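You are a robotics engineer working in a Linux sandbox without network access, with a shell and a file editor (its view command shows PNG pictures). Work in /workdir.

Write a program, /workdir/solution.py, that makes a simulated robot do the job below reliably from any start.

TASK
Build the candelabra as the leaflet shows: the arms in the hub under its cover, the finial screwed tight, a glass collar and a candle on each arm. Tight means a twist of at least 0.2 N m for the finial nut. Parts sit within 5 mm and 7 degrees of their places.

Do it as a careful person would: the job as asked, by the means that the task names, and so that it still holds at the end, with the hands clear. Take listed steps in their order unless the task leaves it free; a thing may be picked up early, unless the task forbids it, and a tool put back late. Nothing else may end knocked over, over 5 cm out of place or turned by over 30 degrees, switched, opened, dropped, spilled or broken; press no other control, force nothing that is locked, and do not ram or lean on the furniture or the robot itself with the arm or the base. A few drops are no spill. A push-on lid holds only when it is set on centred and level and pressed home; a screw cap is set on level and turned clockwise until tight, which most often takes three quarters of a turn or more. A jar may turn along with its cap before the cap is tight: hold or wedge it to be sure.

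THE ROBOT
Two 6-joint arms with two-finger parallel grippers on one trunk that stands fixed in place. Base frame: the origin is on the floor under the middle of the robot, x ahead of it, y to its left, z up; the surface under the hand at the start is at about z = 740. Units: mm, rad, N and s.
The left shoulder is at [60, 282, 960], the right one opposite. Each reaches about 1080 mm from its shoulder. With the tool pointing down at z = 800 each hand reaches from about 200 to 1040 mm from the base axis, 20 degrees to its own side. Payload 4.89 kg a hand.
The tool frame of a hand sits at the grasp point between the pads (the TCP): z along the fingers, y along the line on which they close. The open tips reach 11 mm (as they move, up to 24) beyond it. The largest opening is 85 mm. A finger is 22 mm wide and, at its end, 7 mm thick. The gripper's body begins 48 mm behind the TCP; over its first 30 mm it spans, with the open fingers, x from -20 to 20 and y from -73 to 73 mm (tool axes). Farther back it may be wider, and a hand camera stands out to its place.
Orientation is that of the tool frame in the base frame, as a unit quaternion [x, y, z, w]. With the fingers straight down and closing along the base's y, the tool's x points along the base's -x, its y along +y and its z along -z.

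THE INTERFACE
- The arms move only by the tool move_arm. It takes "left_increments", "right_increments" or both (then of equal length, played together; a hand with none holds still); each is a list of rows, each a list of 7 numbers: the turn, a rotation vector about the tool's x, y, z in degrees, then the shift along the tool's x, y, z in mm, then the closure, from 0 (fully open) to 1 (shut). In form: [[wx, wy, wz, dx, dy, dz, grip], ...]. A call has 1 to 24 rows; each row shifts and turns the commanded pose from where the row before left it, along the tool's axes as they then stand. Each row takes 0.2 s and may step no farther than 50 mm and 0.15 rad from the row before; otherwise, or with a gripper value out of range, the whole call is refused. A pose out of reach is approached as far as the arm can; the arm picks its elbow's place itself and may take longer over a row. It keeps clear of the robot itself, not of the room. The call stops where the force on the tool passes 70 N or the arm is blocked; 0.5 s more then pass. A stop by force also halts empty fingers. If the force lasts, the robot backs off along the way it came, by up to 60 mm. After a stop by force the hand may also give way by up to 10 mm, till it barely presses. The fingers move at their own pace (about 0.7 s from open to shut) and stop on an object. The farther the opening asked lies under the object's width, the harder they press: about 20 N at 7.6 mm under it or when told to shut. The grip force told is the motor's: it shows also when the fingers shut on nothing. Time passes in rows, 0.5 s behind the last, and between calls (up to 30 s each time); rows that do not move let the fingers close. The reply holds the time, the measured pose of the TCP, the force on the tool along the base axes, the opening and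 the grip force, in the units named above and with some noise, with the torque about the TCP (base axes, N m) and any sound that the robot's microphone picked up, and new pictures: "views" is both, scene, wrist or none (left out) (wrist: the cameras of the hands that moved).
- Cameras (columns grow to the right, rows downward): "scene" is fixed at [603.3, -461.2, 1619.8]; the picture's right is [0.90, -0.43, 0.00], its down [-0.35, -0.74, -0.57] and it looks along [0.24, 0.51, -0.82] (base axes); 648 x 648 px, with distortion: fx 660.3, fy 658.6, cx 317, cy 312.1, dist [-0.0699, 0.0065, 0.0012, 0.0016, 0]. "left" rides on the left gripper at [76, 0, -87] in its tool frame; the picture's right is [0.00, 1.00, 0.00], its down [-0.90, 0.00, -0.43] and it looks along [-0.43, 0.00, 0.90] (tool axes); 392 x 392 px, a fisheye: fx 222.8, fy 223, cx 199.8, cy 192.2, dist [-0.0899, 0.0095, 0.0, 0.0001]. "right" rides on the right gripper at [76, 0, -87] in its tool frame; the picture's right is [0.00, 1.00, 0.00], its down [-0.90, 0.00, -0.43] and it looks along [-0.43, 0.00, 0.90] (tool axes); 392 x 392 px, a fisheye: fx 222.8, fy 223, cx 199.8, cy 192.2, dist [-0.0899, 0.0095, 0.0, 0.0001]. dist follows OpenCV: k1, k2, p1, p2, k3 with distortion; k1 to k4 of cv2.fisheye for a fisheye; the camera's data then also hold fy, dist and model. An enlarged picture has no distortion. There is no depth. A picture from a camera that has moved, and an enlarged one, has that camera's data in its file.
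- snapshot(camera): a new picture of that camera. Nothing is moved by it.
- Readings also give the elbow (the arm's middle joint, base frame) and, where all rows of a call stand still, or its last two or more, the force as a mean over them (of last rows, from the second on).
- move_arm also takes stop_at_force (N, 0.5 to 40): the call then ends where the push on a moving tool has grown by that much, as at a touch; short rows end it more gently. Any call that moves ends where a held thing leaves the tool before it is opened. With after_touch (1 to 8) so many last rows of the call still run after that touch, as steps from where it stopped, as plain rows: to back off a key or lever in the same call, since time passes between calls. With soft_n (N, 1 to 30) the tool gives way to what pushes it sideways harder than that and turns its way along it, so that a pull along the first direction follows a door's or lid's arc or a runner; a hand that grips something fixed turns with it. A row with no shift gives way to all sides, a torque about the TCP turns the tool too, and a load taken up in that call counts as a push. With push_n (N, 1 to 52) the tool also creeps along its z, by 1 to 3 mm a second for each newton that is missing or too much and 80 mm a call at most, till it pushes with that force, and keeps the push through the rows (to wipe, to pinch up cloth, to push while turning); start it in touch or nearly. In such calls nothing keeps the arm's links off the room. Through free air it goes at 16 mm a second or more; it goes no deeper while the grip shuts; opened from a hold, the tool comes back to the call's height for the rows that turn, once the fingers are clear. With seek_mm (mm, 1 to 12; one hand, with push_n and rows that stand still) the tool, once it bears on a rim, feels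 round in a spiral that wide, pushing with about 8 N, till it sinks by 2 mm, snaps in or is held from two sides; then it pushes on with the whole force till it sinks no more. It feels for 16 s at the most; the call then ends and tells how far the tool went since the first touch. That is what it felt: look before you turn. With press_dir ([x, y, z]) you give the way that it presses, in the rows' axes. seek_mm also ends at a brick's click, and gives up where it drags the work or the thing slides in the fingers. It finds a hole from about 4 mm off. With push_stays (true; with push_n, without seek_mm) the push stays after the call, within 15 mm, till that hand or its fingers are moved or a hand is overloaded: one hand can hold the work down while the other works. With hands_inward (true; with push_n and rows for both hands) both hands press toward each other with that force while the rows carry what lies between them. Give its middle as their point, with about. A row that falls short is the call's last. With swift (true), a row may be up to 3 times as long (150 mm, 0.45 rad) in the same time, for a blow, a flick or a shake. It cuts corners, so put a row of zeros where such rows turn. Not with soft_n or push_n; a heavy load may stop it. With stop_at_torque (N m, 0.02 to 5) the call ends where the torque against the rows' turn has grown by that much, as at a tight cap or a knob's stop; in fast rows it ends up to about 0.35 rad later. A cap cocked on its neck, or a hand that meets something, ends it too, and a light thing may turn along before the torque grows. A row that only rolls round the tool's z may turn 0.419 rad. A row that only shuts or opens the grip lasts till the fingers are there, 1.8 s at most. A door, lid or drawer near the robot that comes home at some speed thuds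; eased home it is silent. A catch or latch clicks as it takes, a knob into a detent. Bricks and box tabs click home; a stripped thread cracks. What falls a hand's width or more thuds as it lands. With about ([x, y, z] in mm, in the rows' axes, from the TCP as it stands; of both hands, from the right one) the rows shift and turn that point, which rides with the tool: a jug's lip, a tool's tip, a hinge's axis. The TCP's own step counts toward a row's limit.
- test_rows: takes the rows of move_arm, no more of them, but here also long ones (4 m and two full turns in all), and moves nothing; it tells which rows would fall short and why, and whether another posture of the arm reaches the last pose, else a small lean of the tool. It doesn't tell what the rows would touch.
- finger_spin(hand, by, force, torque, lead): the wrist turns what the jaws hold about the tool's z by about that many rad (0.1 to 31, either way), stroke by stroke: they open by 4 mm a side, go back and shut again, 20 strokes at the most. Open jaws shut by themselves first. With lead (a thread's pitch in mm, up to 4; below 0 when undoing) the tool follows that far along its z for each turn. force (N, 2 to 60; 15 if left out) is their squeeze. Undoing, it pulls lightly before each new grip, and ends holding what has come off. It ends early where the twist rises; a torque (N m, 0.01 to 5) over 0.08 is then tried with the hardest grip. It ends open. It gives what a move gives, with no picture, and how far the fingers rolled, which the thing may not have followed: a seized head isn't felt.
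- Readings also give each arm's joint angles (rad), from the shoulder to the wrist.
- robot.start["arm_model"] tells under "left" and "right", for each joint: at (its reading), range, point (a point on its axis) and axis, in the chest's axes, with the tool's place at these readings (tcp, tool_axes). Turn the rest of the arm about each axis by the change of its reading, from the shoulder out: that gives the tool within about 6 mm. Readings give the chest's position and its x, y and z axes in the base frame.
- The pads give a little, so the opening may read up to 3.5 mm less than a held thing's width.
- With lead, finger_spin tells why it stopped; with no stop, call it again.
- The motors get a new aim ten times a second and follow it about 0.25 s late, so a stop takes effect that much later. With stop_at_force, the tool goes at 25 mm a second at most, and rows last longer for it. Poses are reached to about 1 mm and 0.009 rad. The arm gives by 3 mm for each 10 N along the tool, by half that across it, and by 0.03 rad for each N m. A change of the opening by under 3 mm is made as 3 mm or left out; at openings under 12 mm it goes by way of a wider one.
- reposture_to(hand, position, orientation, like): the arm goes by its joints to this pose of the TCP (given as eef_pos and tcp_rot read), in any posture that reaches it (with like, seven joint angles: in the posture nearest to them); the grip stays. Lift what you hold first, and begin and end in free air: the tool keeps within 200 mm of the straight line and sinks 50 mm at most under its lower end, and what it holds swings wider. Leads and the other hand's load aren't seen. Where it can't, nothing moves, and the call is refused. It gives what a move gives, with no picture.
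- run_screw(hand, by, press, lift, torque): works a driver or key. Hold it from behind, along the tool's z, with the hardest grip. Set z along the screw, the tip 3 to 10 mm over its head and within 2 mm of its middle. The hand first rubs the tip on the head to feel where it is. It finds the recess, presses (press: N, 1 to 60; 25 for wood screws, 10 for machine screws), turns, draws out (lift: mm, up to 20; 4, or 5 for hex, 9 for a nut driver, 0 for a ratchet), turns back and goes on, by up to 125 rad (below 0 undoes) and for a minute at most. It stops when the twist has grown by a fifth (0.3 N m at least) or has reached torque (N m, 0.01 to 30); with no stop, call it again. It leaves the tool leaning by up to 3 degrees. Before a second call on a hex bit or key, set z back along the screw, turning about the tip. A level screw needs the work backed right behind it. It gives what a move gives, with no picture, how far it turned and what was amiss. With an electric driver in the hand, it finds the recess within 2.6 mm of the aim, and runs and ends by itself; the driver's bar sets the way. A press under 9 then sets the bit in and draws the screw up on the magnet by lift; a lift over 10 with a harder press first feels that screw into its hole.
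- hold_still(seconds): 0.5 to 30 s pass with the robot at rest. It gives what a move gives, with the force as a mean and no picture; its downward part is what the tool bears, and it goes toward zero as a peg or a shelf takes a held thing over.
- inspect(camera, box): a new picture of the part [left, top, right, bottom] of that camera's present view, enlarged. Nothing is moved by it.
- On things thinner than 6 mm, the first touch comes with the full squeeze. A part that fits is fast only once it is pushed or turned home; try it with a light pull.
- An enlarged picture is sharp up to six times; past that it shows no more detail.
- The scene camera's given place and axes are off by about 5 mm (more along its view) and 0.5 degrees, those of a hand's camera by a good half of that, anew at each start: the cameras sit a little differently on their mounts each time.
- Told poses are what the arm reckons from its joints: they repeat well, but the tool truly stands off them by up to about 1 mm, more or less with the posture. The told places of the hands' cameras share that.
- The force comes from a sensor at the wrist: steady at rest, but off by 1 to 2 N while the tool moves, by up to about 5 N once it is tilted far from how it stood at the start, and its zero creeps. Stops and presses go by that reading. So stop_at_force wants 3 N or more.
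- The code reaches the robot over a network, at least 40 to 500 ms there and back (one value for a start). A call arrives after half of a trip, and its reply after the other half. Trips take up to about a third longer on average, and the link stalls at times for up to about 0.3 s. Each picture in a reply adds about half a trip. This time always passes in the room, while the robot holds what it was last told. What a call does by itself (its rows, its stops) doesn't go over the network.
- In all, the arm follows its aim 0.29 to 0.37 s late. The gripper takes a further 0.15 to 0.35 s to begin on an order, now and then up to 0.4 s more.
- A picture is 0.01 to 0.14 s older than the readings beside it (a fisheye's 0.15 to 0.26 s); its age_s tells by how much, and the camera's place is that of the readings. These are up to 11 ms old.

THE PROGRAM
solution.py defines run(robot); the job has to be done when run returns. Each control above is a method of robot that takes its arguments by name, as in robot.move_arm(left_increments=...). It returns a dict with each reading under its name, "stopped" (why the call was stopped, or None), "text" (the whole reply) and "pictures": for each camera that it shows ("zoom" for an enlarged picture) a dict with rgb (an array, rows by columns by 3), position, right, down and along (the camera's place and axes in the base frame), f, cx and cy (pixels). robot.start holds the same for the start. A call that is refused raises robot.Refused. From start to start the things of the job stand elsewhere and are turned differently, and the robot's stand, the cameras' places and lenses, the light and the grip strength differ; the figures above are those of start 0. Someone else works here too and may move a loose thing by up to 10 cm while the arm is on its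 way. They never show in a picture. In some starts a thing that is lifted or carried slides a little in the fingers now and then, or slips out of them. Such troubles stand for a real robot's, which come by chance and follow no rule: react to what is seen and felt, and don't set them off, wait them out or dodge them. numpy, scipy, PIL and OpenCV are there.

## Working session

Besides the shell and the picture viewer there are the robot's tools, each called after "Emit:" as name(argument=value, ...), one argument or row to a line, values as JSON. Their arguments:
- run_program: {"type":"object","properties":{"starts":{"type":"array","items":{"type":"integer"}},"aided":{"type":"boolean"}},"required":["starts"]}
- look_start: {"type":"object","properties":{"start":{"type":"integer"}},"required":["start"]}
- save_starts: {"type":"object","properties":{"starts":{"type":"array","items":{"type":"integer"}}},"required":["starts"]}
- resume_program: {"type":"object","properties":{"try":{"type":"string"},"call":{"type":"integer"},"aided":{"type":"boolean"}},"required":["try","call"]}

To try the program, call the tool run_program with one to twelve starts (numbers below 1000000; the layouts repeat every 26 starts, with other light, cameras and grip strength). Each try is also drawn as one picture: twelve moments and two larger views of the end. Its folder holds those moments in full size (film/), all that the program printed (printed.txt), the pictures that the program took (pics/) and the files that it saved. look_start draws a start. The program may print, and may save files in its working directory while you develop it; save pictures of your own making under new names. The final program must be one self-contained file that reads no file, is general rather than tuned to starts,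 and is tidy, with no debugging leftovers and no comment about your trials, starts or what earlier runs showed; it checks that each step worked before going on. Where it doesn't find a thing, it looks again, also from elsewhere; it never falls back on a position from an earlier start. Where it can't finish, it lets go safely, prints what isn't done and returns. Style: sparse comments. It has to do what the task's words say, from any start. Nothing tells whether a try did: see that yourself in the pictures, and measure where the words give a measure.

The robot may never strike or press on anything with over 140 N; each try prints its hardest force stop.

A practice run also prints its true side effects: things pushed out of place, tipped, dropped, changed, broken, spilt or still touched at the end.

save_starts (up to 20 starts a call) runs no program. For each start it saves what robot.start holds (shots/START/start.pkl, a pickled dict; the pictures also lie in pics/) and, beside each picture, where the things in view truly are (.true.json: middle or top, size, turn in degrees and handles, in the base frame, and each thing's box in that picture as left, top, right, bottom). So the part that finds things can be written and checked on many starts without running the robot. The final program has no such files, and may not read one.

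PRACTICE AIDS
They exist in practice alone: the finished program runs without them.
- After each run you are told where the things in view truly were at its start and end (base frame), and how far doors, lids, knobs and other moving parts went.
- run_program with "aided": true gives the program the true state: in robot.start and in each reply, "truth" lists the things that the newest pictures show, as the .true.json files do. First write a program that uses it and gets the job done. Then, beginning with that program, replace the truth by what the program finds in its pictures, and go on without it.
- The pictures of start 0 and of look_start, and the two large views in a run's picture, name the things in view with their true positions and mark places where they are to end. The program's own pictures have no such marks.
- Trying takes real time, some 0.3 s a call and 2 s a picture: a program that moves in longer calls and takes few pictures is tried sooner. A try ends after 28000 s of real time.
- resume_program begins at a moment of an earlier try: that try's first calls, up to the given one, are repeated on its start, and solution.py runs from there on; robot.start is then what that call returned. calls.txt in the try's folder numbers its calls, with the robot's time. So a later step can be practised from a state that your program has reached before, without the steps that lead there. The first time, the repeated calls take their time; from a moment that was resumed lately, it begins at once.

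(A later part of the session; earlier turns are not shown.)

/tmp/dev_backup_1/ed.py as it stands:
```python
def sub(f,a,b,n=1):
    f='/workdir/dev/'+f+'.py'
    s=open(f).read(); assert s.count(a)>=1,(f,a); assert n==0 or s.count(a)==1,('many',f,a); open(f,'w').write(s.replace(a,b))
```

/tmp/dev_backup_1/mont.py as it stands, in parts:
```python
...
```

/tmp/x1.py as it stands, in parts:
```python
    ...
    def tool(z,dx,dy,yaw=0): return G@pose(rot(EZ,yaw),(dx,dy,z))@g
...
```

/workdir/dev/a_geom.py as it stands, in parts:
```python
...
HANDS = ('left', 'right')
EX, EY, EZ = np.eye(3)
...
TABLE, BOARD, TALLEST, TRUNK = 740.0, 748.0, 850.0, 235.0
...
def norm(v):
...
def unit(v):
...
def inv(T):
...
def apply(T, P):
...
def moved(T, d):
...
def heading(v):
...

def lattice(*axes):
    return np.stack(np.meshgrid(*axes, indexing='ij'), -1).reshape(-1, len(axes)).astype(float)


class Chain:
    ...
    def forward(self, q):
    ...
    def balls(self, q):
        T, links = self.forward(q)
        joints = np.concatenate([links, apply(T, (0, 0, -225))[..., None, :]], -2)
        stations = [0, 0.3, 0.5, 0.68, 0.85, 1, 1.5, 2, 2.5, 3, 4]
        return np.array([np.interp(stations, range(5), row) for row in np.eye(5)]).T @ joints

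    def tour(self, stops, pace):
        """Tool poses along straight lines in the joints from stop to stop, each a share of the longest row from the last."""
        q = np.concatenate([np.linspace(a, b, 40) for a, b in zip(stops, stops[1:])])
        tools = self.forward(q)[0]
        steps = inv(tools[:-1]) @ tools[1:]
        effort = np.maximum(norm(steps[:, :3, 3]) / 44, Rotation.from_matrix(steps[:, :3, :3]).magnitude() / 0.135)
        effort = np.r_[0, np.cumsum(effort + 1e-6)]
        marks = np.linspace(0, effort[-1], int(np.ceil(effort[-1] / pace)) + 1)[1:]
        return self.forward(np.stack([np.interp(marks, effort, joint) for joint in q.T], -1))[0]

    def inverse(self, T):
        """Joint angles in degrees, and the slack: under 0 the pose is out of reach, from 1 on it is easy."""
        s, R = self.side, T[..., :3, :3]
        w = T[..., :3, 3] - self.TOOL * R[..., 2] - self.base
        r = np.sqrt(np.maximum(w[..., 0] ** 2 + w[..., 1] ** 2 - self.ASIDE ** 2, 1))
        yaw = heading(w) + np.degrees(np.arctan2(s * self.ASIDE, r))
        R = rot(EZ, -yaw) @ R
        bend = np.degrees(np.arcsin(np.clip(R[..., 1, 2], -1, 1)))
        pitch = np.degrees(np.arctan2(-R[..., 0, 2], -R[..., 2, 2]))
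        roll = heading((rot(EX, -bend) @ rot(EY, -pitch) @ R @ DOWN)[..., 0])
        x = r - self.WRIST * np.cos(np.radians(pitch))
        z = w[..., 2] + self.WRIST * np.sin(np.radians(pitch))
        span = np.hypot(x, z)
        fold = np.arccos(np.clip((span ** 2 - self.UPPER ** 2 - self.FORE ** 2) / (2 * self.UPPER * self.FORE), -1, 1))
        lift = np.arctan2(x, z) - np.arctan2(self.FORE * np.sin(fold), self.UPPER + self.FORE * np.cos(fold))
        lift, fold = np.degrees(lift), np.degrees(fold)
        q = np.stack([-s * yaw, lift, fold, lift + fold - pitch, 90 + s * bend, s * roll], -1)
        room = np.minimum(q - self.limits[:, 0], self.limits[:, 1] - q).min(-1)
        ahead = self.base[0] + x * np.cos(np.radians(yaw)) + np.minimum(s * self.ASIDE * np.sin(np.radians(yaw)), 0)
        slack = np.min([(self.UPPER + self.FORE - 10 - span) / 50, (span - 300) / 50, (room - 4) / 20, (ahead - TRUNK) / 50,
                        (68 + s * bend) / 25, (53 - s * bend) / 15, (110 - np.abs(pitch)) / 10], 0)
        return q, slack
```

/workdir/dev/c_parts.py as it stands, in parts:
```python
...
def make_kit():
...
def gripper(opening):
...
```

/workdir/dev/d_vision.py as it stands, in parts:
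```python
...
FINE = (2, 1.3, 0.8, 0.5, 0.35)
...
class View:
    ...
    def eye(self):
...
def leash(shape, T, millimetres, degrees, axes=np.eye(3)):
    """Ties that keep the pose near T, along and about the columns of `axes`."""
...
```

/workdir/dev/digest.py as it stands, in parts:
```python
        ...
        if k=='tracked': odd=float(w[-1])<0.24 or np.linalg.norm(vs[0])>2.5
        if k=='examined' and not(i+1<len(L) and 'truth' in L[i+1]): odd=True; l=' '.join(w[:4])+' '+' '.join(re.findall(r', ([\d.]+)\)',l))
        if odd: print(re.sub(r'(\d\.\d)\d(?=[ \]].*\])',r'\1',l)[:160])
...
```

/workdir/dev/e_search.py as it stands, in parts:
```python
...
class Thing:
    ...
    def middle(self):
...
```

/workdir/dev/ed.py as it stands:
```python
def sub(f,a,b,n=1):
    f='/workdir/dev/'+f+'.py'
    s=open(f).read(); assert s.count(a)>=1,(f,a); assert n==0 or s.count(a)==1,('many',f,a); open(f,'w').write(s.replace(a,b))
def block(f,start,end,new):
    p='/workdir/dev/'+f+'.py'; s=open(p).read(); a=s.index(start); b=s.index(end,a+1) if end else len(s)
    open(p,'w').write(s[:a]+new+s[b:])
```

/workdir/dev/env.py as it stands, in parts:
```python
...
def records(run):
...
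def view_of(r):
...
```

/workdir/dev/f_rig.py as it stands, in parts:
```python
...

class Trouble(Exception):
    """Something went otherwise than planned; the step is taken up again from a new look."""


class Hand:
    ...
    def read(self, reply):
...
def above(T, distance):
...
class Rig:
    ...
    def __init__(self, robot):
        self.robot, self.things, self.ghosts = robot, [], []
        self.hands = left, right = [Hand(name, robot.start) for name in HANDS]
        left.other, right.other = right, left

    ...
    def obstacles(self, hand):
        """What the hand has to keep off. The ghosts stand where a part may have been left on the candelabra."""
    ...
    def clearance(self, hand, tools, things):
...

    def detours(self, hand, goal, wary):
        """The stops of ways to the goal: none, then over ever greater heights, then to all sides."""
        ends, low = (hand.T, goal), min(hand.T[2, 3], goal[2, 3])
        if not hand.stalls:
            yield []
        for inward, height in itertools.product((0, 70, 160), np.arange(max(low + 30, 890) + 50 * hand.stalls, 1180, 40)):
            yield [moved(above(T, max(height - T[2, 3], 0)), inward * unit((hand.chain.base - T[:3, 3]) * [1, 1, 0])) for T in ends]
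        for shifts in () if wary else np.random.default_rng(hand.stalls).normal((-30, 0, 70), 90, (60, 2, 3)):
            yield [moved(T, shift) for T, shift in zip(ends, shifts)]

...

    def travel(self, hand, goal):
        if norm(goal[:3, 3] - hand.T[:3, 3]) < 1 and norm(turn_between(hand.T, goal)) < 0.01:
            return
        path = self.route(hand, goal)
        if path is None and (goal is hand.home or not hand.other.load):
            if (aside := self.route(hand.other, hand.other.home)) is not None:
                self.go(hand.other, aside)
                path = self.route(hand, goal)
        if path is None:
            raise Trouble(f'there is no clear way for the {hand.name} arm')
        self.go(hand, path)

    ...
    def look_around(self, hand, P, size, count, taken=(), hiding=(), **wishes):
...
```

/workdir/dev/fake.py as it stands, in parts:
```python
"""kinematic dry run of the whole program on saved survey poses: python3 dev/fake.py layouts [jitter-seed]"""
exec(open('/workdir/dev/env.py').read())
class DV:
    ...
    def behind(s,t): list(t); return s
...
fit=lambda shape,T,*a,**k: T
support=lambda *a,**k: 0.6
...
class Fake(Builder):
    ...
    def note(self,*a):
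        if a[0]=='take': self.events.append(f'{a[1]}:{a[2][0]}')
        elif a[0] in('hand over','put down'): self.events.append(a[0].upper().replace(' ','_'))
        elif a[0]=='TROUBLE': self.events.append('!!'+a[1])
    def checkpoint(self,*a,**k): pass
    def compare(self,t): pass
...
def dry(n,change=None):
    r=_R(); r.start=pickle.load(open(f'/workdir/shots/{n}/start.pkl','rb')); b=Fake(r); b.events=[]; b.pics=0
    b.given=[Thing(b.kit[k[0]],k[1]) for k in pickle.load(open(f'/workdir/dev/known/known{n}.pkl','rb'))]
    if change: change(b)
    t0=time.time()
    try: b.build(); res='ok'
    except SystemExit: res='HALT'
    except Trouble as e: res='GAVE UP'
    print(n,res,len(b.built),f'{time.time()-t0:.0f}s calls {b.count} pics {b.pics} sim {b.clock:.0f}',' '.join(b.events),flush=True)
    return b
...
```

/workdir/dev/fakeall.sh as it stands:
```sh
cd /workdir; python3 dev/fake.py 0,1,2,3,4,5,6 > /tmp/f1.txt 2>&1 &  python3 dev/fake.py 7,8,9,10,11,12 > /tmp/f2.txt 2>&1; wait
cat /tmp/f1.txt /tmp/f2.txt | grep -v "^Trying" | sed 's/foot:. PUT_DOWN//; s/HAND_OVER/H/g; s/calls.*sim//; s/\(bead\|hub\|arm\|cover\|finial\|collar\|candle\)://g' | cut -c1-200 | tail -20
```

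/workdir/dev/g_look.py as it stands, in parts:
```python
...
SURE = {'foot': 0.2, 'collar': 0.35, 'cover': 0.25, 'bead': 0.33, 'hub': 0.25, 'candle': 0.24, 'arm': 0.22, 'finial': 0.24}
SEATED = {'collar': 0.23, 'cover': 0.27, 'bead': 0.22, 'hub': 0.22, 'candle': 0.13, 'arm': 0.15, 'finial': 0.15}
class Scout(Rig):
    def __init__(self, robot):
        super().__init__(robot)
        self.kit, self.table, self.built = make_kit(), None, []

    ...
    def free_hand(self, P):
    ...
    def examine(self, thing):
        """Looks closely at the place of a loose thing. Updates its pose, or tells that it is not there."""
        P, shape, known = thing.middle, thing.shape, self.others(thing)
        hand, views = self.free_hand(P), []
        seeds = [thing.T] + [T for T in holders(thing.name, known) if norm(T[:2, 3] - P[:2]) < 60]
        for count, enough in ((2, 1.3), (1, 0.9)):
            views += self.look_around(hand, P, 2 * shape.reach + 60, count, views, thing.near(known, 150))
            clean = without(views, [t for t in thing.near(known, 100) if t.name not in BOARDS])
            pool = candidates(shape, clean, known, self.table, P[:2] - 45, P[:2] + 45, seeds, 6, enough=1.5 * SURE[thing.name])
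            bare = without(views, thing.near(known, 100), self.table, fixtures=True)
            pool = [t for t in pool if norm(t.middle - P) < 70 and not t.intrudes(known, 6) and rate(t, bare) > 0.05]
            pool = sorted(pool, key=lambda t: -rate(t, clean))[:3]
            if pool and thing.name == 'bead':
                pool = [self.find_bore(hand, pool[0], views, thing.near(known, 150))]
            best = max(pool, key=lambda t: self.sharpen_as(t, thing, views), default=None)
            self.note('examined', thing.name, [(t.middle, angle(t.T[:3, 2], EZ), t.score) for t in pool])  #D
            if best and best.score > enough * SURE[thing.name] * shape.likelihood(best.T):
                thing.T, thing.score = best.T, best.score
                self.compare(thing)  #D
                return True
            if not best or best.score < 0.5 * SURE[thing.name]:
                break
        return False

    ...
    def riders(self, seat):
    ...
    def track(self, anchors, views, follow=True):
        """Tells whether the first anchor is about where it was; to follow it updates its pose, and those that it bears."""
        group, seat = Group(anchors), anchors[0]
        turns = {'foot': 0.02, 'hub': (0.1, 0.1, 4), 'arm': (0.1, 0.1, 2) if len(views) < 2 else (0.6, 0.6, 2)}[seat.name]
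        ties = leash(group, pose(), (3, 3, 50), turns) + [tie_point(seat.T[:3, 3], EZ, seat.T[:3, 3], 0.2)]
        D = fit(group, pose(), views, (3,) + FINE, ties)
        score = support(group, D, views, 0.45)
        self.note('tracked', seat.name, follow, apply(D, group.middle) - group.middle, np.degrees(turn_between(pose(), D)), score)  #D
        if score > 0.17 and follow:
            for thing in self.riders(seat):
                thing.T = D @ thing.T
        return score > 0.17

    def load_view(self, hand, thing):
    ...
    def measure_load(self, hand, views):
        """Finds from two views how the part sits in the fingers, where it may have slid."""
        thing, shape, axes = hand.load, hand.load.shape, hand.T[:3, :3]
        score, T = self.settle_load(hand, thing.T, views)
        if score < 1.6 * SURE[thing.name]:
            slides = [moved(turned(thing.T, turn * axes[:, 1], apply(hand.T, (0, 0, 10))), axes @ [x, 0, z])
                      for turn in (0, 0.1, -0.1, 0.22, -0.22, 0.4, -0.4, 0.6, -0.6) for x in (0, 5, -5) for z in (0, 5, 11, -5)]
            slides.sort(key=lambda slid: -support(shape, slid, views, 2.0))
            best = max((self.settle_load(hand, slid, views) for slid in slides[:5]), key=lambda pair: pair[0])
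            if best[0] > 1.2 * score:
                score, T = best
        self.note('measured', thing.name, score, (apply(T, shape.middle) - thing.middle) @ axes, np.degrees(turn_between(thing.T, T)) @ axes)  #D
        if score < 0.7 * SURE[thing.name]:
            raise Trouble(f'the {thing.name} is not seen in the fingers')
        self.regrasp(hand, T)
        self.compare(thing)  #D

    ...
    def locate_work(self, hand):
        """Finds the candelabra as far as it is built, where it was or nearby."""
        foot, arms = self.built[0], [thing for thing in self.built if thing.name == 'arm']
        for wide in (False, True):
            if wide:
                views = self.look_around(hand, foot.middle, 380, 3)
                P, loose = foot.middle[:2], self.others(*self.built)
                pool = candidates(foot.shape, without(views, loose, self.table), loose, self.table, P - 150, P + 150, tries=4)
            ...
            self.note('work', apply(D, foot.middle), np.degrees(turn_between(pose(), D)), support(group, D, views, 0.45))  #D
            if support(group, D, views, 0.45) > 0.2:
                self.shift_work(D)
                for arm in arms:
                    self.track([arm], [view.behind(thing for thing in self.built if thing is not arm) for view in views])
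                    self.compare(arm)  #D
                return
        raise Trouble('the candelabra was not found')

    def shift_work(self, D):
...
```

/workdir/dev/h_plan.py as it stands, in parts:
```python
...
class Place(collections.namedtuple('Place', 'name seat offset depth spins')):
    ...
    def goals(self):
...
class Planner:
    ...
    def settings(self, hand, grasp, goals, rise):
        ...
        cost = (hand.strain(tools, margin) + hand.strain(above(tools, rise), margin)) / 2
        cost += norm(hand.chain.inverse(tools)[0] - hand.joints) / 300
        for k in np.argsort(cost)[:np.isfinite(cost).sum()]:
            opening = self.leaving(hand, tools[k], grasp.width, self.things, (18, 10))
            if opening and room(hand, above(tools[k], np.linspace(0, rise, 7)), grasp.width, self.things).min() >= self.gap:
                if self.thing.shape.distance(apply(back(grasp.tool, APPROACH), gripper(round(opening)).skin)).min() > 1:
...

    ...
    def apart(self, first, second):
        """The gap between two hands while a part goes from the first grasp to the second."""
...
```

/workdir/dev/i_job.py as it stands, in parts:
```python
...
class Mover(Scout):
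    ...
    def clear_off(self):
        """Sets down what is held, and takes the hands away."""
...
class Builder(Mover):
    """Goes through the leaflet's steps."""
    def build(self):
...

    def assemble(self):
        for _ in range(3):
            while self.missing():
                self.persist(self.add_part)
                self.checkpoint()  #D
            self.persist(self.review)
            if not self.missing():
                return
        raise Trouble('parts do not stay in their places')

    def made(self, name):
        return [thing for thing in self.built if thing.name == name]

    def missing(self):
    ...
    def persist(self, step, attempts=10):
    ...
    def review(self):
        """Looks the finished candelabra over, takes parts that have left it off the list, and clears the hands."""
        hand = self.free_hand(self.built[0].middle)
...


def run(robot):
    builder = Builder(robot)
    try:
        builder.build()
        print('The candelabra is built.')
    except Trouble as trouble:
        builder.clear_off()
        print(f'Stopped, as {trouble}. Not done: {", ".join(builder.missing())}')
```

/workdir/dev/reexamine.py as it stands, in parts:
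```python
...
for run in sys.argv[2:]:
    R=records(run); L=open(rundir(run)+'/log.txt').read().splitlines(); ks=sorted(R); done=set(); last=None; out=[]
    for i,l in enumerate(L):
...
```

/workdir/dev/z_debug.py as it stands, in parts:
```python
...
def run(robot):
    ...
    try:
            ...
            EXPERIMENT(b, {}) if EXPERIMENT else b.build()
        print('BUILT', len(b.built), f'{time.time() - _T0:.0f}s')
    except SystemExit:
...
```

View /workdir/m1.png

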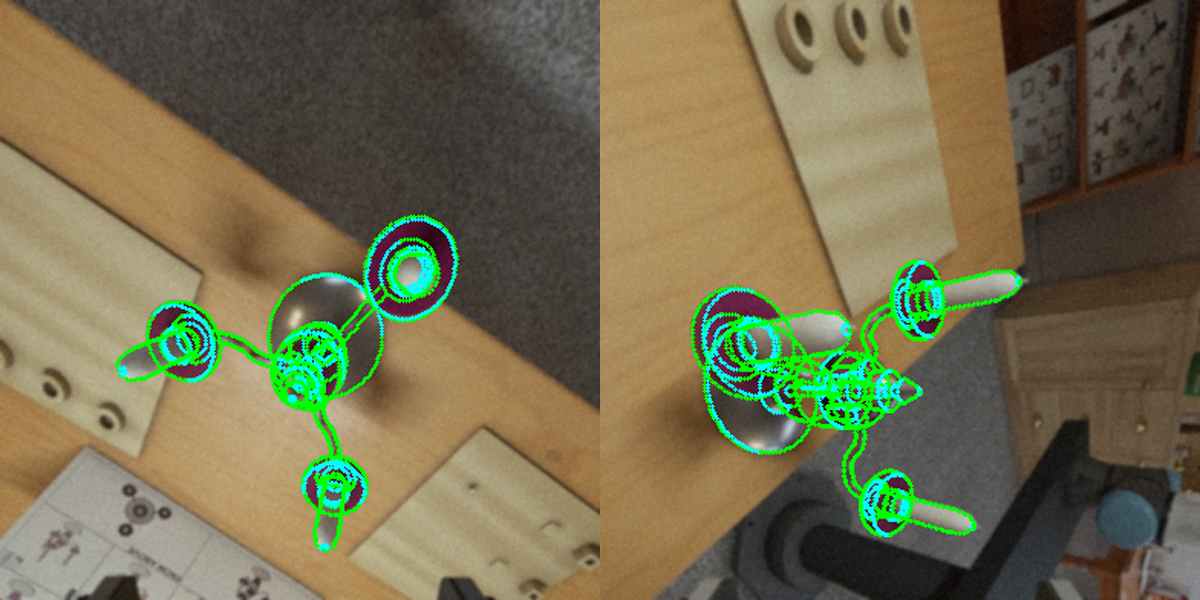

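```bash
cd /workdir; cat > /tmp/t8.py <<'E'
exec(open('/workdir/dev/env.py').read())
import re
rows=[]
for d in sorted(glob.glob('/workdir/runs/02[257]_*')):
    if d.endswith('025_start9'): continue
    R=records(d); ks=sorted(R); F={}
    for h in HANDS:
        V=[view_of(R[c]) for c in [k for k in ks if R[k]['hand']==h][20:80:15]]
        F[h]=np.median([v.faint for v in V]), np.mean([v.rgb.mean() for v in V])
    st=collections.defaultdict(list); L=open(d+'/log.txt').read().splitlines()
    for i,l in enumerate(L):
        w=l.split()
        if w[2] in('work','recheck'): st[w[2]].append(float(w[-1]))
        if w[2]=='tracked': st['tr'+w[3]].append(float(w[-1]))
        if w[2]=='measured': st['meas'].append(float(w[4])/SURE[w[3]])
        if w[2]=='confirm': st['conf'].append(float(w[-1])/SEATED[w[3]])
        if w[2]=='examined' and w[3]!='on' and 'truth' in L[i+1]: st['ex'].append(max(map(float,re.findall(r', ([\d.]+)\)',l)))/SURE[w[3]])
    rows.append((max(F['left'][0],F['right'][0]),d.split('/')[-1].replace('start',''),f"{F['left'][0]:.3f} {F['right'][0]:.3f} {F['left'][1]:.0f} "+' '.join(f"{k} {min(x for x in st[k] if x>.06):.2f}/{np.median(st[k]):.2f}" for k in('work','recheck','trfoot','trhub','trarm','meas','conf','ex'))))
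for r in sorted(rows): print(r[1],r[2])
E
python3 /tmp/t8.py
```

```text
Traceback (most recent call last):
  File "/tmp/t8.py", line 18, in <module>
    rows.append((max(F['left'][0],F['right'][0]),d.split('/')[-1].replace('start',''),f"{F['left'][0]:.3f} {F['right'][0]:.3f} {F['left'][1]:.0f} "+' '.join(f"{k} {min(x for x in st[k] if x>.06):.2f}/{np.median(st[k]):.2f}" for k in('work','recheck','trfoot','trhub','trarm','meas','conf','ex'))))
                                                                                                                                                    ~~~~~~~~^^^^^^^^^^^^^^^^^^^^^^^^^^^^^^^^^^^^^^^^^^^^^^^^^^^^^^^^^^^^^^^^^^^^^^^^^^^^^^^^^^^^^^^^^^^^^^^^^^^^^^^^^^^^^^^^^^^^^^^^^^^^^^^^^^^^^^^^^^^
  File "/tmp/t8.py", line 18, in <genexpr>
    rows.append((max(F['left'][0],F['right'][0]),d.split('/')[-1].replace('start',''),f"{F['left'][0]:.3f} {F['right'][0]:.3f} {F['left'][1]:.0f} "+' '.join(f"{k} {min(x for x in st[k] if x>.06):.2f}/{np.median(st[k]):.2f}" for k in('work','recheck','trfoot','trhub','trarm','meas','conf','ex'))))
                                                                                                                                                                    ~~~^^^^^^^^^^^^^^^^^^^^^^^^^^^
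ValueError: min() iterable argument is empty
```

```bash
cd /workdir; sed -i 's/min(x for x in st\[k\] if x>.06)/min((x for x in st[k] if x>.06),default=0)/' /tmp/t8.py; python3 /tmp/t8.py 2>&1 | grep -v Warn
```

```text
  return _methods._mean(a, axis=axis, dtype=dtype,
  ret = ret.dtype.type(ret / rcount)
027_34 0.018 0.017 150 work 0.26/0.40 recheck 0.26/0.47 trfoot 0.38/0.42 trhub 0.37/0.43 trarm 0.27/0.39 meas 1.32/1.72 conf 1.53/2.26 ex 1.32/1.71
022_3 0.019 0.019 99 work 0.30/0.43 recheck 0.32/0.48 trfoot 0.32/0.40 trhub 0.35/0.45 trarm 0.25/0.36 meas 1.42/1.67 conf 1.39/2.49 ex 0.88/1.68
025_26 0.019 0.017 94 work 0.31/0.47 recheck 0.24/0.45 trfoot 0.39/0.43 trhub 0.27/0.42 trarm 0.28/0.33 meas 1.27/1.54 conf 1.57/2.13 ex 1.32/1.65
027_28 0.018 0.019 145 work 0.28/0.41 recheck 0.28/0.39 trfoot 0.31/0.40 trhub 0.27/0.35 trarm 0.26/0.35 meas 0.94/1.73 conf 1.47/2.37 ex 1.27/1.58
025_10 0.020 0.018 141 work 0.28/0.45 recheck 0.32/0.44 trfoot 0.36/0.43 trhub 0.25/0.43 trarm 0.21/0.36 meas 1.08/1.54 conf 1.65/2.35 ex 1.45/1.68
027_30 0.020 0.019 118 work 0.30/0.44 recheck 0.23/0.43 trfoot 0.43/0.48 trhub 0.37/0.42 trarm 0.30/0.41 meas 1.23/1.64 conf 1.47/2.44 ex 1.55/1.75
022_4 0.018 0.020 121 work 0.27/0.38 recheck 0.23/0.45 trfoot 0.40/0.41 trhub 0.32/0.39 trarm 0.25/0.39 meas 1.32/1.77 conf 1.78/2.50 ex 1.27/1.75
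025_8 0.017 0.020 135 work 0.23/0.26 recheck 0.24/0.40 trfoot 0.30/0.35 trhub 0.35/0.40 trarm 0.23/0.34 meas 1.09/1.55 conf 1.47/1.94 ex 1.18/1.69
027_7 0.020 0.021 109 work 0.22/0.28 recheck 0.27/0.42 trfoot 0.30/0.38 trhub 0.31/0.41 trarm 0.18/0.28 meas 1.23/1.88 conf 1.69/2.20 ex 1.32/1.71
027_37 0.022 0.020 144 work 0.29/0.38 recheck 0.31/0.51 trfoot 0.34/0.45 trhub 0.43/0.52 trarm 0.26/0.35 meas 1.50/2.00 conf 1.22/2.41 ex 1.64/1.80
022_5 0.022 0.016 129 work 0.33/0.45 recheck 0.15/0.47 trfoot 0.44/0.49 trhub 0.34/0.40 trarm 0.27/0.36 meas 1.23/1.65 conf 1.23/2.33 ex 0.82/1.75
027_9 0.019 0.022 139 work 0.25/0.33 recheck 0.31/0.41 trfoot 0.37/0.41 trhub 0.34/0.43 trarm 0.24/0.34 meas 1.55/1.82 conf 1.27/2.13 ex 1.45/1.79
027_31 0.023 0.021 124 work 0.27/0.34 recheck 0.28/0.47 trfoot 0.36/0.42 trhub 0.34/0.41 trarm 0.26/0.32 meas 0.88/1.45 conf 1.48/2.26 ex 1.32/1.77
027_36 0.020 0.023 131 work 0.25/0.27 recheck 0.28/0.39 trfoot 0.34/0.40 trhub 0.30/0.44 trarm 0.26/0.35 meas 1.17/1.50 conf 1.35/2.22 ex 1.32/1.55
025_12 0.021 0.023 137 work 0.28/0.47 recheck 0.29/0.41 trfoot 0.32/0.41 trhub 0.31/0.40 trarm 0.28/0.34 meas 1.23/1.52 conf 1.17/2.00 ex 1.00/1.61
027_38 0.023 0.021 107 work 0.28/0.49 recheck 0.35/0.48 trfoot 0.43/0.47 trhub 0.41/0.49 trarm 0.00/nan meas 1.68/1.76 conf 2.32/2.45 ex 1.55/1.76
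025_7 0.024 0.018 94 work 0.25/0.44 recheck 0.26/0.45 trfoot 0.30/0.34 trhub 0.09/0.42 trarm 0.27/0.35 meas 1.23/1.52 conf 1.67/2.18 ex 1.32/1.65
025_11 0.025 0.022 122 work 0.31/0.48 recheck 0.29/0.49 trfoot 0.34/0.47 trhub 0.13/0.47 trarm 0.30/0.39 meas 1.45/1.87 conf 1.43/2.58 ex 1.50/1.82
027_32 0.025 0.020 98 work 0.21/0.25 recheck 0.23/0.42 trfoot 0.34/0.35 trhub 0.35/0.41 trarm 0.17/0.27 meas 1.36/1.69 conf 1.40/1.87 ex 1.23/1.61
025_6 0.026 0.016 107 work 0.24/0.46 recheck 0.32/0.46 trfoot 0.43/0.48 trhub 0.13/0.41 trarm 0.23/0.34 meas 1.36/1.86 conf 1.70/2.23 ex 1.55/1.75
```

```bash
cd /workdir; python3 - <<'E'
import sys; sys.path.insert(0,'dev')
from ed import *
sub('a_geom',"""def lattice(*axes):""","""def between(points, s):
    return np.stack([np.interp(s, range(len(points)), column) for column in np.transpose(points)], -1)


def lattice(*axes):""")
sub('a_geom',"""        stations = [0, 0.3, 0.5, 0.68, 0.85, 1, 1.5, 2, 2.5, 3, 4]
        return np.array([np.interp(stations, range(5), row) for row in np.eye(5)]).T @ joints
""","""        return between(np.eye(5), [0, 0.3, 0.5, 0.68, 0.85, 1, 1.5, 2, 2.5, 3, 4]) @ joints
""")
block('a_geom',"    def tour(self","    def inverse(","""    def tour(self, stops, pace, point=None):
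        \"\"\"Tool poses from stop to stop, a share of the longest row apart. The joints go straight, or else that point of the tool.\"\"\"
        def at(s):
            tools = self.forward(between(stops, s))[0]
            return tools if point is None else moved(tools, between(apply(self.forward(stops)[0], point), s) - apply(tools, point))

        s = np.linspace(0, len(stops) - 1, 40 * len(stops) - 39)
        steps = inv(at(s[:-1])) @ at(s[1:])
        effort = np.maximum(norm(steps[:, :3, 3]) / 44, Rotation.from_matrix(steps[:, :3, :3]).magnitude() / 0.135)
        effort = np.r_[0, np.cumsum(effort + 1e-6)]
        return at(np.interp(np.linspace(0, effort[-1], int(np.ceil(effort[-1] / pace)) + 1)[1:], effort, s))

""")
sub('f_rig',"self.robot, self.things, self.ghosts = robot, [], []","self.robot, self.table, self.things, self.ghosts = robot, None, [], []")
sub('g_look',"self.kit, self.table, self.built = make_kit(), None, []","self.kit, self.built = make_kit(), []")
block('f_rig',"    def detours(self","    def travel(","""    def detours(self, hand, goal, care):
        \"\"\"The stops of ways to the goal: none, then over ever greater heights, then nearer the shoulder, then to all sides.\"\"\"
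        heights = np.arange(max(min(hand.T[2, 3], goal[2, 3]) + 30, 890) + 50 * hand.stalls, 1180, 40)
        raised = [[above(T, max(height - T[2, 3], 0)) for T in (hand.T, goal)] for height in heights]
        if care == CARRYING and (brink := self.table[0, 0] + 120 - hand.load.middle[0]) > 20:
            yield from ([moved(first, min(brink, 80) * EX), last] for first, last in raised[:2])
        if not hand.stalls:
            yield []
        for inward, stops in itertools.product([0] if care == CARRYING else [0, 70, 160], raised):
            yield [moved(T, inward * unit((hand.chain.base - T[:3, 3]) * [1, 1, 0])) for T in stops]
        for shifts in () if care else np.random.default_rng(hand.stalls).normal((-30, 0, 70), 90, (60, 2, 3)):
            yield [moved(T, shift) for T, shift in zip((hand.T, goal), shifts)]

    def route(self, hand, goal):
        \"\"\"Tool poses of a clear way to the goal, or None. If it can, it passes over all loose things and keeps a load over the table.\"\"\"
        things, ends, skin = self.obstacles(hand), np.array([hand.T, goal]), gripper(round(hand.opening)).skin[::5]
        if hand.load:
            skin = np.r_[skin, apply(inv(hand.grasp.tool), hand.load.shape.skin[::5])]
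        gaps, lows = np.maximum(self.clearance(hand, ends, things) - 1, -2), apply(ends, skin)[..., 2].min(1)
        for care in (CARRYING, WARY, BOLD)[not hand.load:]:
            point = apply(inv(hand.T), hand.load.middle) if care == CARRYING else None
            for stops in self.detours(hand, goal, care):
                q, slack = hand.chain.inverse(np.array([hand.T, *stops, goal]))
                if slack[1:].min() < 0:
                    continue
                tools = hand.chain.tour(q, 0.3, point)
                away = tools[:, None, :3, 3] - ends[:, :3, 3]
                floor = np.minimum((lows - 12 + 0.7 * norm(away[..., :2])).min(1), TALLEST)
                if care and (apply(tools, skin)[..., 2].min(1) < floor).any():
                    continue
                if point is not None and np.abs(np.diff(hand.chain.inverse(tools)[0], axis=0)).max(initial=0) > 8:
                    continue
                if (self.clearance(hand, tools, things) >= np.minimum((gaps + 0.12 * bool(care) * norm(away)).min(1), 15)).all():
                    self.note('route', hand.load.name, care, len(stops), *[f(apply(tools, apply(inv(hand.T), hand.load.middle)), 0) for f in (np.min, np.max)]) if hand.load else 0  #D
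                    return hand.chain.tour(q, 0.45 if hand.load else 1.0, point)
        return None

""")
sub('f_rig',"class Trouble(Exception):","BOLD, WARY, CARRYING = range(3)\n\n\nclass Trouble(Exception):")
sub('g_look',"""        if score > 0.17 and follow:
            for thing in self.riders(seat):
                thing.T = D @ thing.T
        return score > 0.17
""","""        there = score > (0.17 if len(views) < 2 else 0.145)
        for thing in self.riders(seat) if there and follow else ():
            thing.T = D @ thing.T
        return there
""")
sub('g_look',"""            if support(group, D, views, 0.45) > 0.2:
                self.shift_work(D)
                for arm in arms:
                    self.track([arm], [view.behind(thing for thing in self.built if thing is not arm) for view in views])
                    self.compare(arm)  #D
                return
""","""            if support(group, D, views, 0.45) > (0.13 if wide else 0.19):
                self.shift_work(D)
                seen = [self.track([arm], [view.behind(t for t in self.built if t is not arm) for view in views]) for arm in arms]
                if wide or all(seen):
                    return
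""")
block('i_job',"    def assemble(self):","    def made(","""    def assemble(self):
        for reviews in range(3):
            while self.missing():
                self.persist(self.add_part)
                self.checkpoint()  #D
            if reviews < 2:
                self.persist(self.review)
            if not self.missing():
                return

""")
block('i_job',"        \"\"\"Looks the finished candelabra over","def run(robot)","""        \"\"\"Looks the finished candelabra over, and takes the parts that don't seem to be on it off the list.\"\"\"
        views = self.look_around(self.free_hand(self.built[0].middle), self.made('finial')[0].middle, 300, 2)
        for thing in self.made('candle') + self.made('collar'):
            seen = [view.behind([part for part in self.built if part is not thing]) for view in views]
            T = fit(thing.shape, thing.T, seen, FINE, leash(thing.shape, thing.T, 1.5, 1))
            self.note('review', thing.name, T[:3, 3] - thing.T[:3, 3], support(thing.shape, T, seen))  #D
            if support(thing.shape, T, seen) < 0.15 or norm(T[:3, 3] - thing.T[:3, 3]) > 4.5:
                self.built.remove(thing)


""")
block('i_job',"def run(robot)",None,"""def run(robot):
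    builder = Builder(robot)
    try:
        builder.build()
        print('The candelabra is built.')
    except Trouble as trouble:
        print(f'Stopped, as {trouble}. Not done: {", ".join(builder.missing()) or "the last look"}.')
    builder.clear_off()
""")
sub('z_debug',"        print('BUILT'","        b.clear_off(); print('BUILT'")
sub('fake',"        elif a[0]=='TROUBLE'","        elif a[0]=='route':\n            if a[2]<2 or a[5][2]>1000: self.events.append(f'<{a[1]}{a[2]}/{a[3]} x{a[4][0]:.0f} z{a[5][2]:.0f}>')\n        elif a[0]=='TROUBLE'")
sub('fake',"try: b.build(); res","try: b.build(); b.clear_off(); res")
E
sh dev/fakeall.sh
```

```text
0 ok 14 16s  702  l l l l H l H r r H l r r r <candle2/0 x761 z1009> r <candle2/0 x714 z1009> r <candle1/2 x541 z1010>
1 ok 14 18s  702  l l l l l H r r H r r r l <candle2/2 x688 z1009> r <candle2/2 x635 z1009> r <candle2/0 x635 z1009>
2 ok 14 25s  728  l H l l l H <arm1/0 x702 z958> l H r r H l r r r <candle2/2 x687 z1009> r <candle2/2 x778 z1009> r <candle2/2 x597 z1009>
3 ok 14 14s  723  l l l l H l H l r H l l r r <candle2/2 x788 z1009> r <candle2/2 x660 z1009> r <candle2/2 x613 z1009>
4 ok 14 18s  754  l l l H l H l H r r H l r r r <candle2/0 x777 z1009> r <candle2/2 x597 z1009> r <candle2/2 x687 z1009>
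5 ok 14 23s  774  l H l l H l H l H r r H <finial1/2 x669 z965> r r r r <candle2/2 x792 z1009> r <candle2/2 x635 z1009> r <candle2/0 x635 z1009>
6 ok 14 14s  676  l l l l l <arm1/2 x704 z958> l r H l r r l <candle2/2 x761 z1009> r <candle2/2 x586 z1009> l <candle2/0 x714 z1009>
7 ok 14 14s  622  l l l l l r r H r r r r <candle2/0 x761 z1009> r <candle2/0 x714 z1009> r <candle1/2 x541 z1010>
8 ok 14 20s  745  l l l l H l H r r H r r r r <candle2/0 x777 z1009> r <candle2/2 x597 z1009> r <candle2/2 x687 z1009>
9 ok 14 17s  699  l l l l <arm1/2 x704 z958> l H r r H l r r l <candle2/0 x761 z1009> r <candle2/0 x714 z1009> r <candle1/2 x542 z1010>
10 ok 14 18s  664  l l l l l H r r H r r r r <candle2/2 x739 z1009> r <candle2/0 x739 z1009> r <candle2/2 x583 z1009>
11 ok 14 17s  665  l l l l l r r H l r r r <candle2/2 x777 z1009> r <candle2/2 x597 z1009> r <candle2/0 x687 z1009>
12 ok 14 17s  732  l l l l H l H r r H r r r r <candle2/0 x778 z1009> r <candle2/2 x597 z1009> r <candle2/2 x687 z1009>
```

```bash
cd /workdir; python3 - <<'E'
import sys; sys.path.insert(0,'dev')
from ed import *
sub('h_plan',"""        cost += norm(hand.chain.inverse(tools)[0] - hand.joints) / 300
""","""        cost += norm(hand.chain.inverse(tools)[0] - hand.joints) / 300
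        if self.thing.name == 'hub':  # with one socket to the back, no cup stands out over the table's edge
            cost += 1 - np.cos(np.radians(3 * heading(goals[:, :3, 0])))
""")
sub('fake',"if a[2]<2 or a[5][2]>1000:","if a[2]<2 or a[4][0]<620:")
E
sh dev/fakeall.sh; python3 dev/digest.py 027_start31 | head -30
```

```text
0 ok 14 15s  672  l l l l H l H r r H l r r r r r
1 ok 14 18s  702  l l l l l H r r H r r r l r r
2 ok 14 23s  723  l H l l l H l H r r H l r r r r r
3 ok 14 18s  697  l l l l H l H l r H l r r r r r
4 ok 14 18s  765  l l l H <arm1/2 x701 z989> l H l H r r H l r r r r r
5 ok 14 23s  774  l H l l H l H l H r r H <finial1/2 x669 z965> r r r r r r
6 ok 14 14s  659  l l l l l <arm1/2 x654 z958> l r H l r r r r l
7 ok 14 14s  630  l l l l l r r H r r r r r r
8 ok 14 34s  743  l l l l H l H r r H r r r r r r
9 ok 14 15s  654  l l l l l H <arm2/2 x611 z948> r r H r r r r r r
10 ok 14 19s  665  l l l l l H r r H r r r r r r
11 ok 14 16s  655  l l l l l r r H l r r r r r
12 ok 14 16s  716  l l l l H l H r r H r r r r r r
== 027_start31
53 318s examined arm 0.28 0.28 0.07
62 360s examined arm 0.12 0.06 0.05
65 374s examined arm 0.13 0.14 0.06
72 405s examined arm 0.09 0.08 0.07
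78 435s examined arm 0.07
85 468s examined arm 0.13 0.09 0.07
88 482s examined arm 0.10 0.07 0.05
94 506s examined arm 0.07
130 563s examined arm 0.10 0.10 0.06
136 590s examined arm 0.11 0.05 0.06
139 603s examined arm 0.09 0.05 0.05
145 631s examined arm 0.18 0.09 0.07
148 644s examined arm 0.07 0.08 0.05
154 672s examined arm 0.07
160 707s examined arm 0.15 0.07 0.09
 218   788s lowered 69.5 [1.1 0.0 -2.3] [-0.0 0.0 -0.04]
 223   794s TROUBLE forced bead
237 807s examined on 
 264   840s confirm hub [0.0 -0.1 1.8] [-0.1 0.0 0.25] 0.52
 264   840s TROUBLE forced hub
278 862s examined on 
 319   935s lowered 24.8 [0.5 0.6 -0.2] [-0.0 0.0 0.03]
 324   941s    truth arm at [755.9 -89.8 861.8] err [-0.0 -0.8 2.89] tilt 1.95 3 yaw 0.19 0.00  <- confirm arm
 324   941s TROUBLE forced arm
338 954s examined on 
 382  1030s    truth arm at [657.5 -31.5 862.5] err [0.5 -0.5 2.59] tilt 2.04 3 yaw 119.74 120.00  <- confirm arm
 425  1112s lowered 25.2 [-0.2 -0.3 1.9] [0.0 0.0 0.02]
 457  1154s TROUBLE forced cover
470 1168s examined on 
```

```bash
cd /workdir && ls && ls dev && wc -l dev/[a-i]_*.py
```

```text
dev
m1.png
m2.png
pics
runs
shots
show_truth.py
solution.py
start0
a_geom.py
b_shapes.py
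base.py
build.py
c_parts.py
d_vision.py
digest.py
e_search.py
ed.py
env.py
exp1.py
exp2.py
exp3.py
exp4.py
exp5.py
exp6.py
exp7.py
exp8.py
exp9.py
f_rig.py
fake.py
fakeall.sh
g_look.py
h_plan.py
i_job.py
known
load.py
mont.py
off.py
old_parts.py
rect.py
reexamine.py
tools.py
z_debug.py
   161 dev/a_geom.py
   194 dev/b_shapes.py
   205 dev/c_parts.py
   193 dev/d_vision.py
   253 dev/e_search.py
   252 dev/f_rig.py
   246 dev/g_look.py
   179 dev/h_plan.py
   431 dev/i_job.py
  2114 total
```

```bash
cd /workdir && ls -d */ | head -50; ls tries 2>/dev/null | tail -15; cat dev/digest.py; cat dev/build.py
```

```text
dev/
pics/
runs/
shots/
start0/
"""digest.py RUN : the odd things in a dev run's log"""
import sys,re,glob,numpy as np
for d in sorted(glob.glob(f'/workdir/runs/{sys.argv[1]}*')):
    print('==',d.split('/')[-1]); L=open(d+'/log.txt').read().splitlines(); stats={}
    for i,l in enumerate(L):
        w=l.split(); k=w[2]; odd=False
        vs=[np.array(v.split(),float) for v in re.findall(r'\[([^\]]*)\]',l)]
        if k in('TROUBLE','sought','spin'): odd=True
        if k=='truth':
            t=re.search(r'tilt (\S+) (\S+)',l); odd=np.linalg.norm(vs[1][:2])>2.2 or abs(vs[1][2])>2.5 or abs(float(t[1])-float(t[2]))>3.5
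            if odd: l+='  <- '+' '.join(L[i-1].split()[2:4])
        if k=='lowered': odd=float(w[3])>2 and not 6<float(w[3])<9
        if k=='load': odd=w[4]=='False'
        if k=='measured': odd=np.linalg.norm(vs[0])>4 or np.linalg.norm(vs[1])>5; stats.setdefault('m'+w[3],[]).append(float(w[4]))
        if k=='confirm': stats.setdefault('c'+w[3],[]).append(float(w[-1])); odd=np.linalg.norm(vs[0])>1.6
        if k=='recheck': odd=float(w[-1])<0.25 or np.linalg.norm(vs[0])>2
        if k=='review': odd=np.linalg.norm(vs[0])>2.5 or float(w[-1])<0.27
        if k=='tracked': odd=float(w[-1])<0.24 or np.linalg.norm(vs[0])>2.5
        if k=='examined' and not(i+1<len(L) and 'truth' in L[i+1]): odd=True; l=' '.join(w[:4])+' '+' '.join(re.findall(r', ([\d.]+)\)',l))
        if odd: print(re.sub(r'(\d\.\d)\d(?=[ \]].*\])',r'\1',l)[:160])
    print({k:min(v) for k,v in stats.items()})
"""build.py final | build.py [python statements appended to the dev build] ; @file appends a file"""
import sys,glob,re
src=''.join(open(f).read() for f in sorted(glob.glob('/workdir/dev/[a-j]_*.py')))
if sys.argv[1:]==['final']:
    src=''.join(l for l in src.splitlines(True) if not l.rstrip().endswith('#D'))
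else:
    src+=open('/workdir/dev/z_debug.py').read()+'\n'+'\n'.join(open(a[1:]).read() if a[0]=='@' else a for a in sys.argv[1:])+'\n'
compile(src,'solution.py','exec')
open('/workdir/solution.py','w').write(src)
print(len(src.splitlines()),'lines')
```

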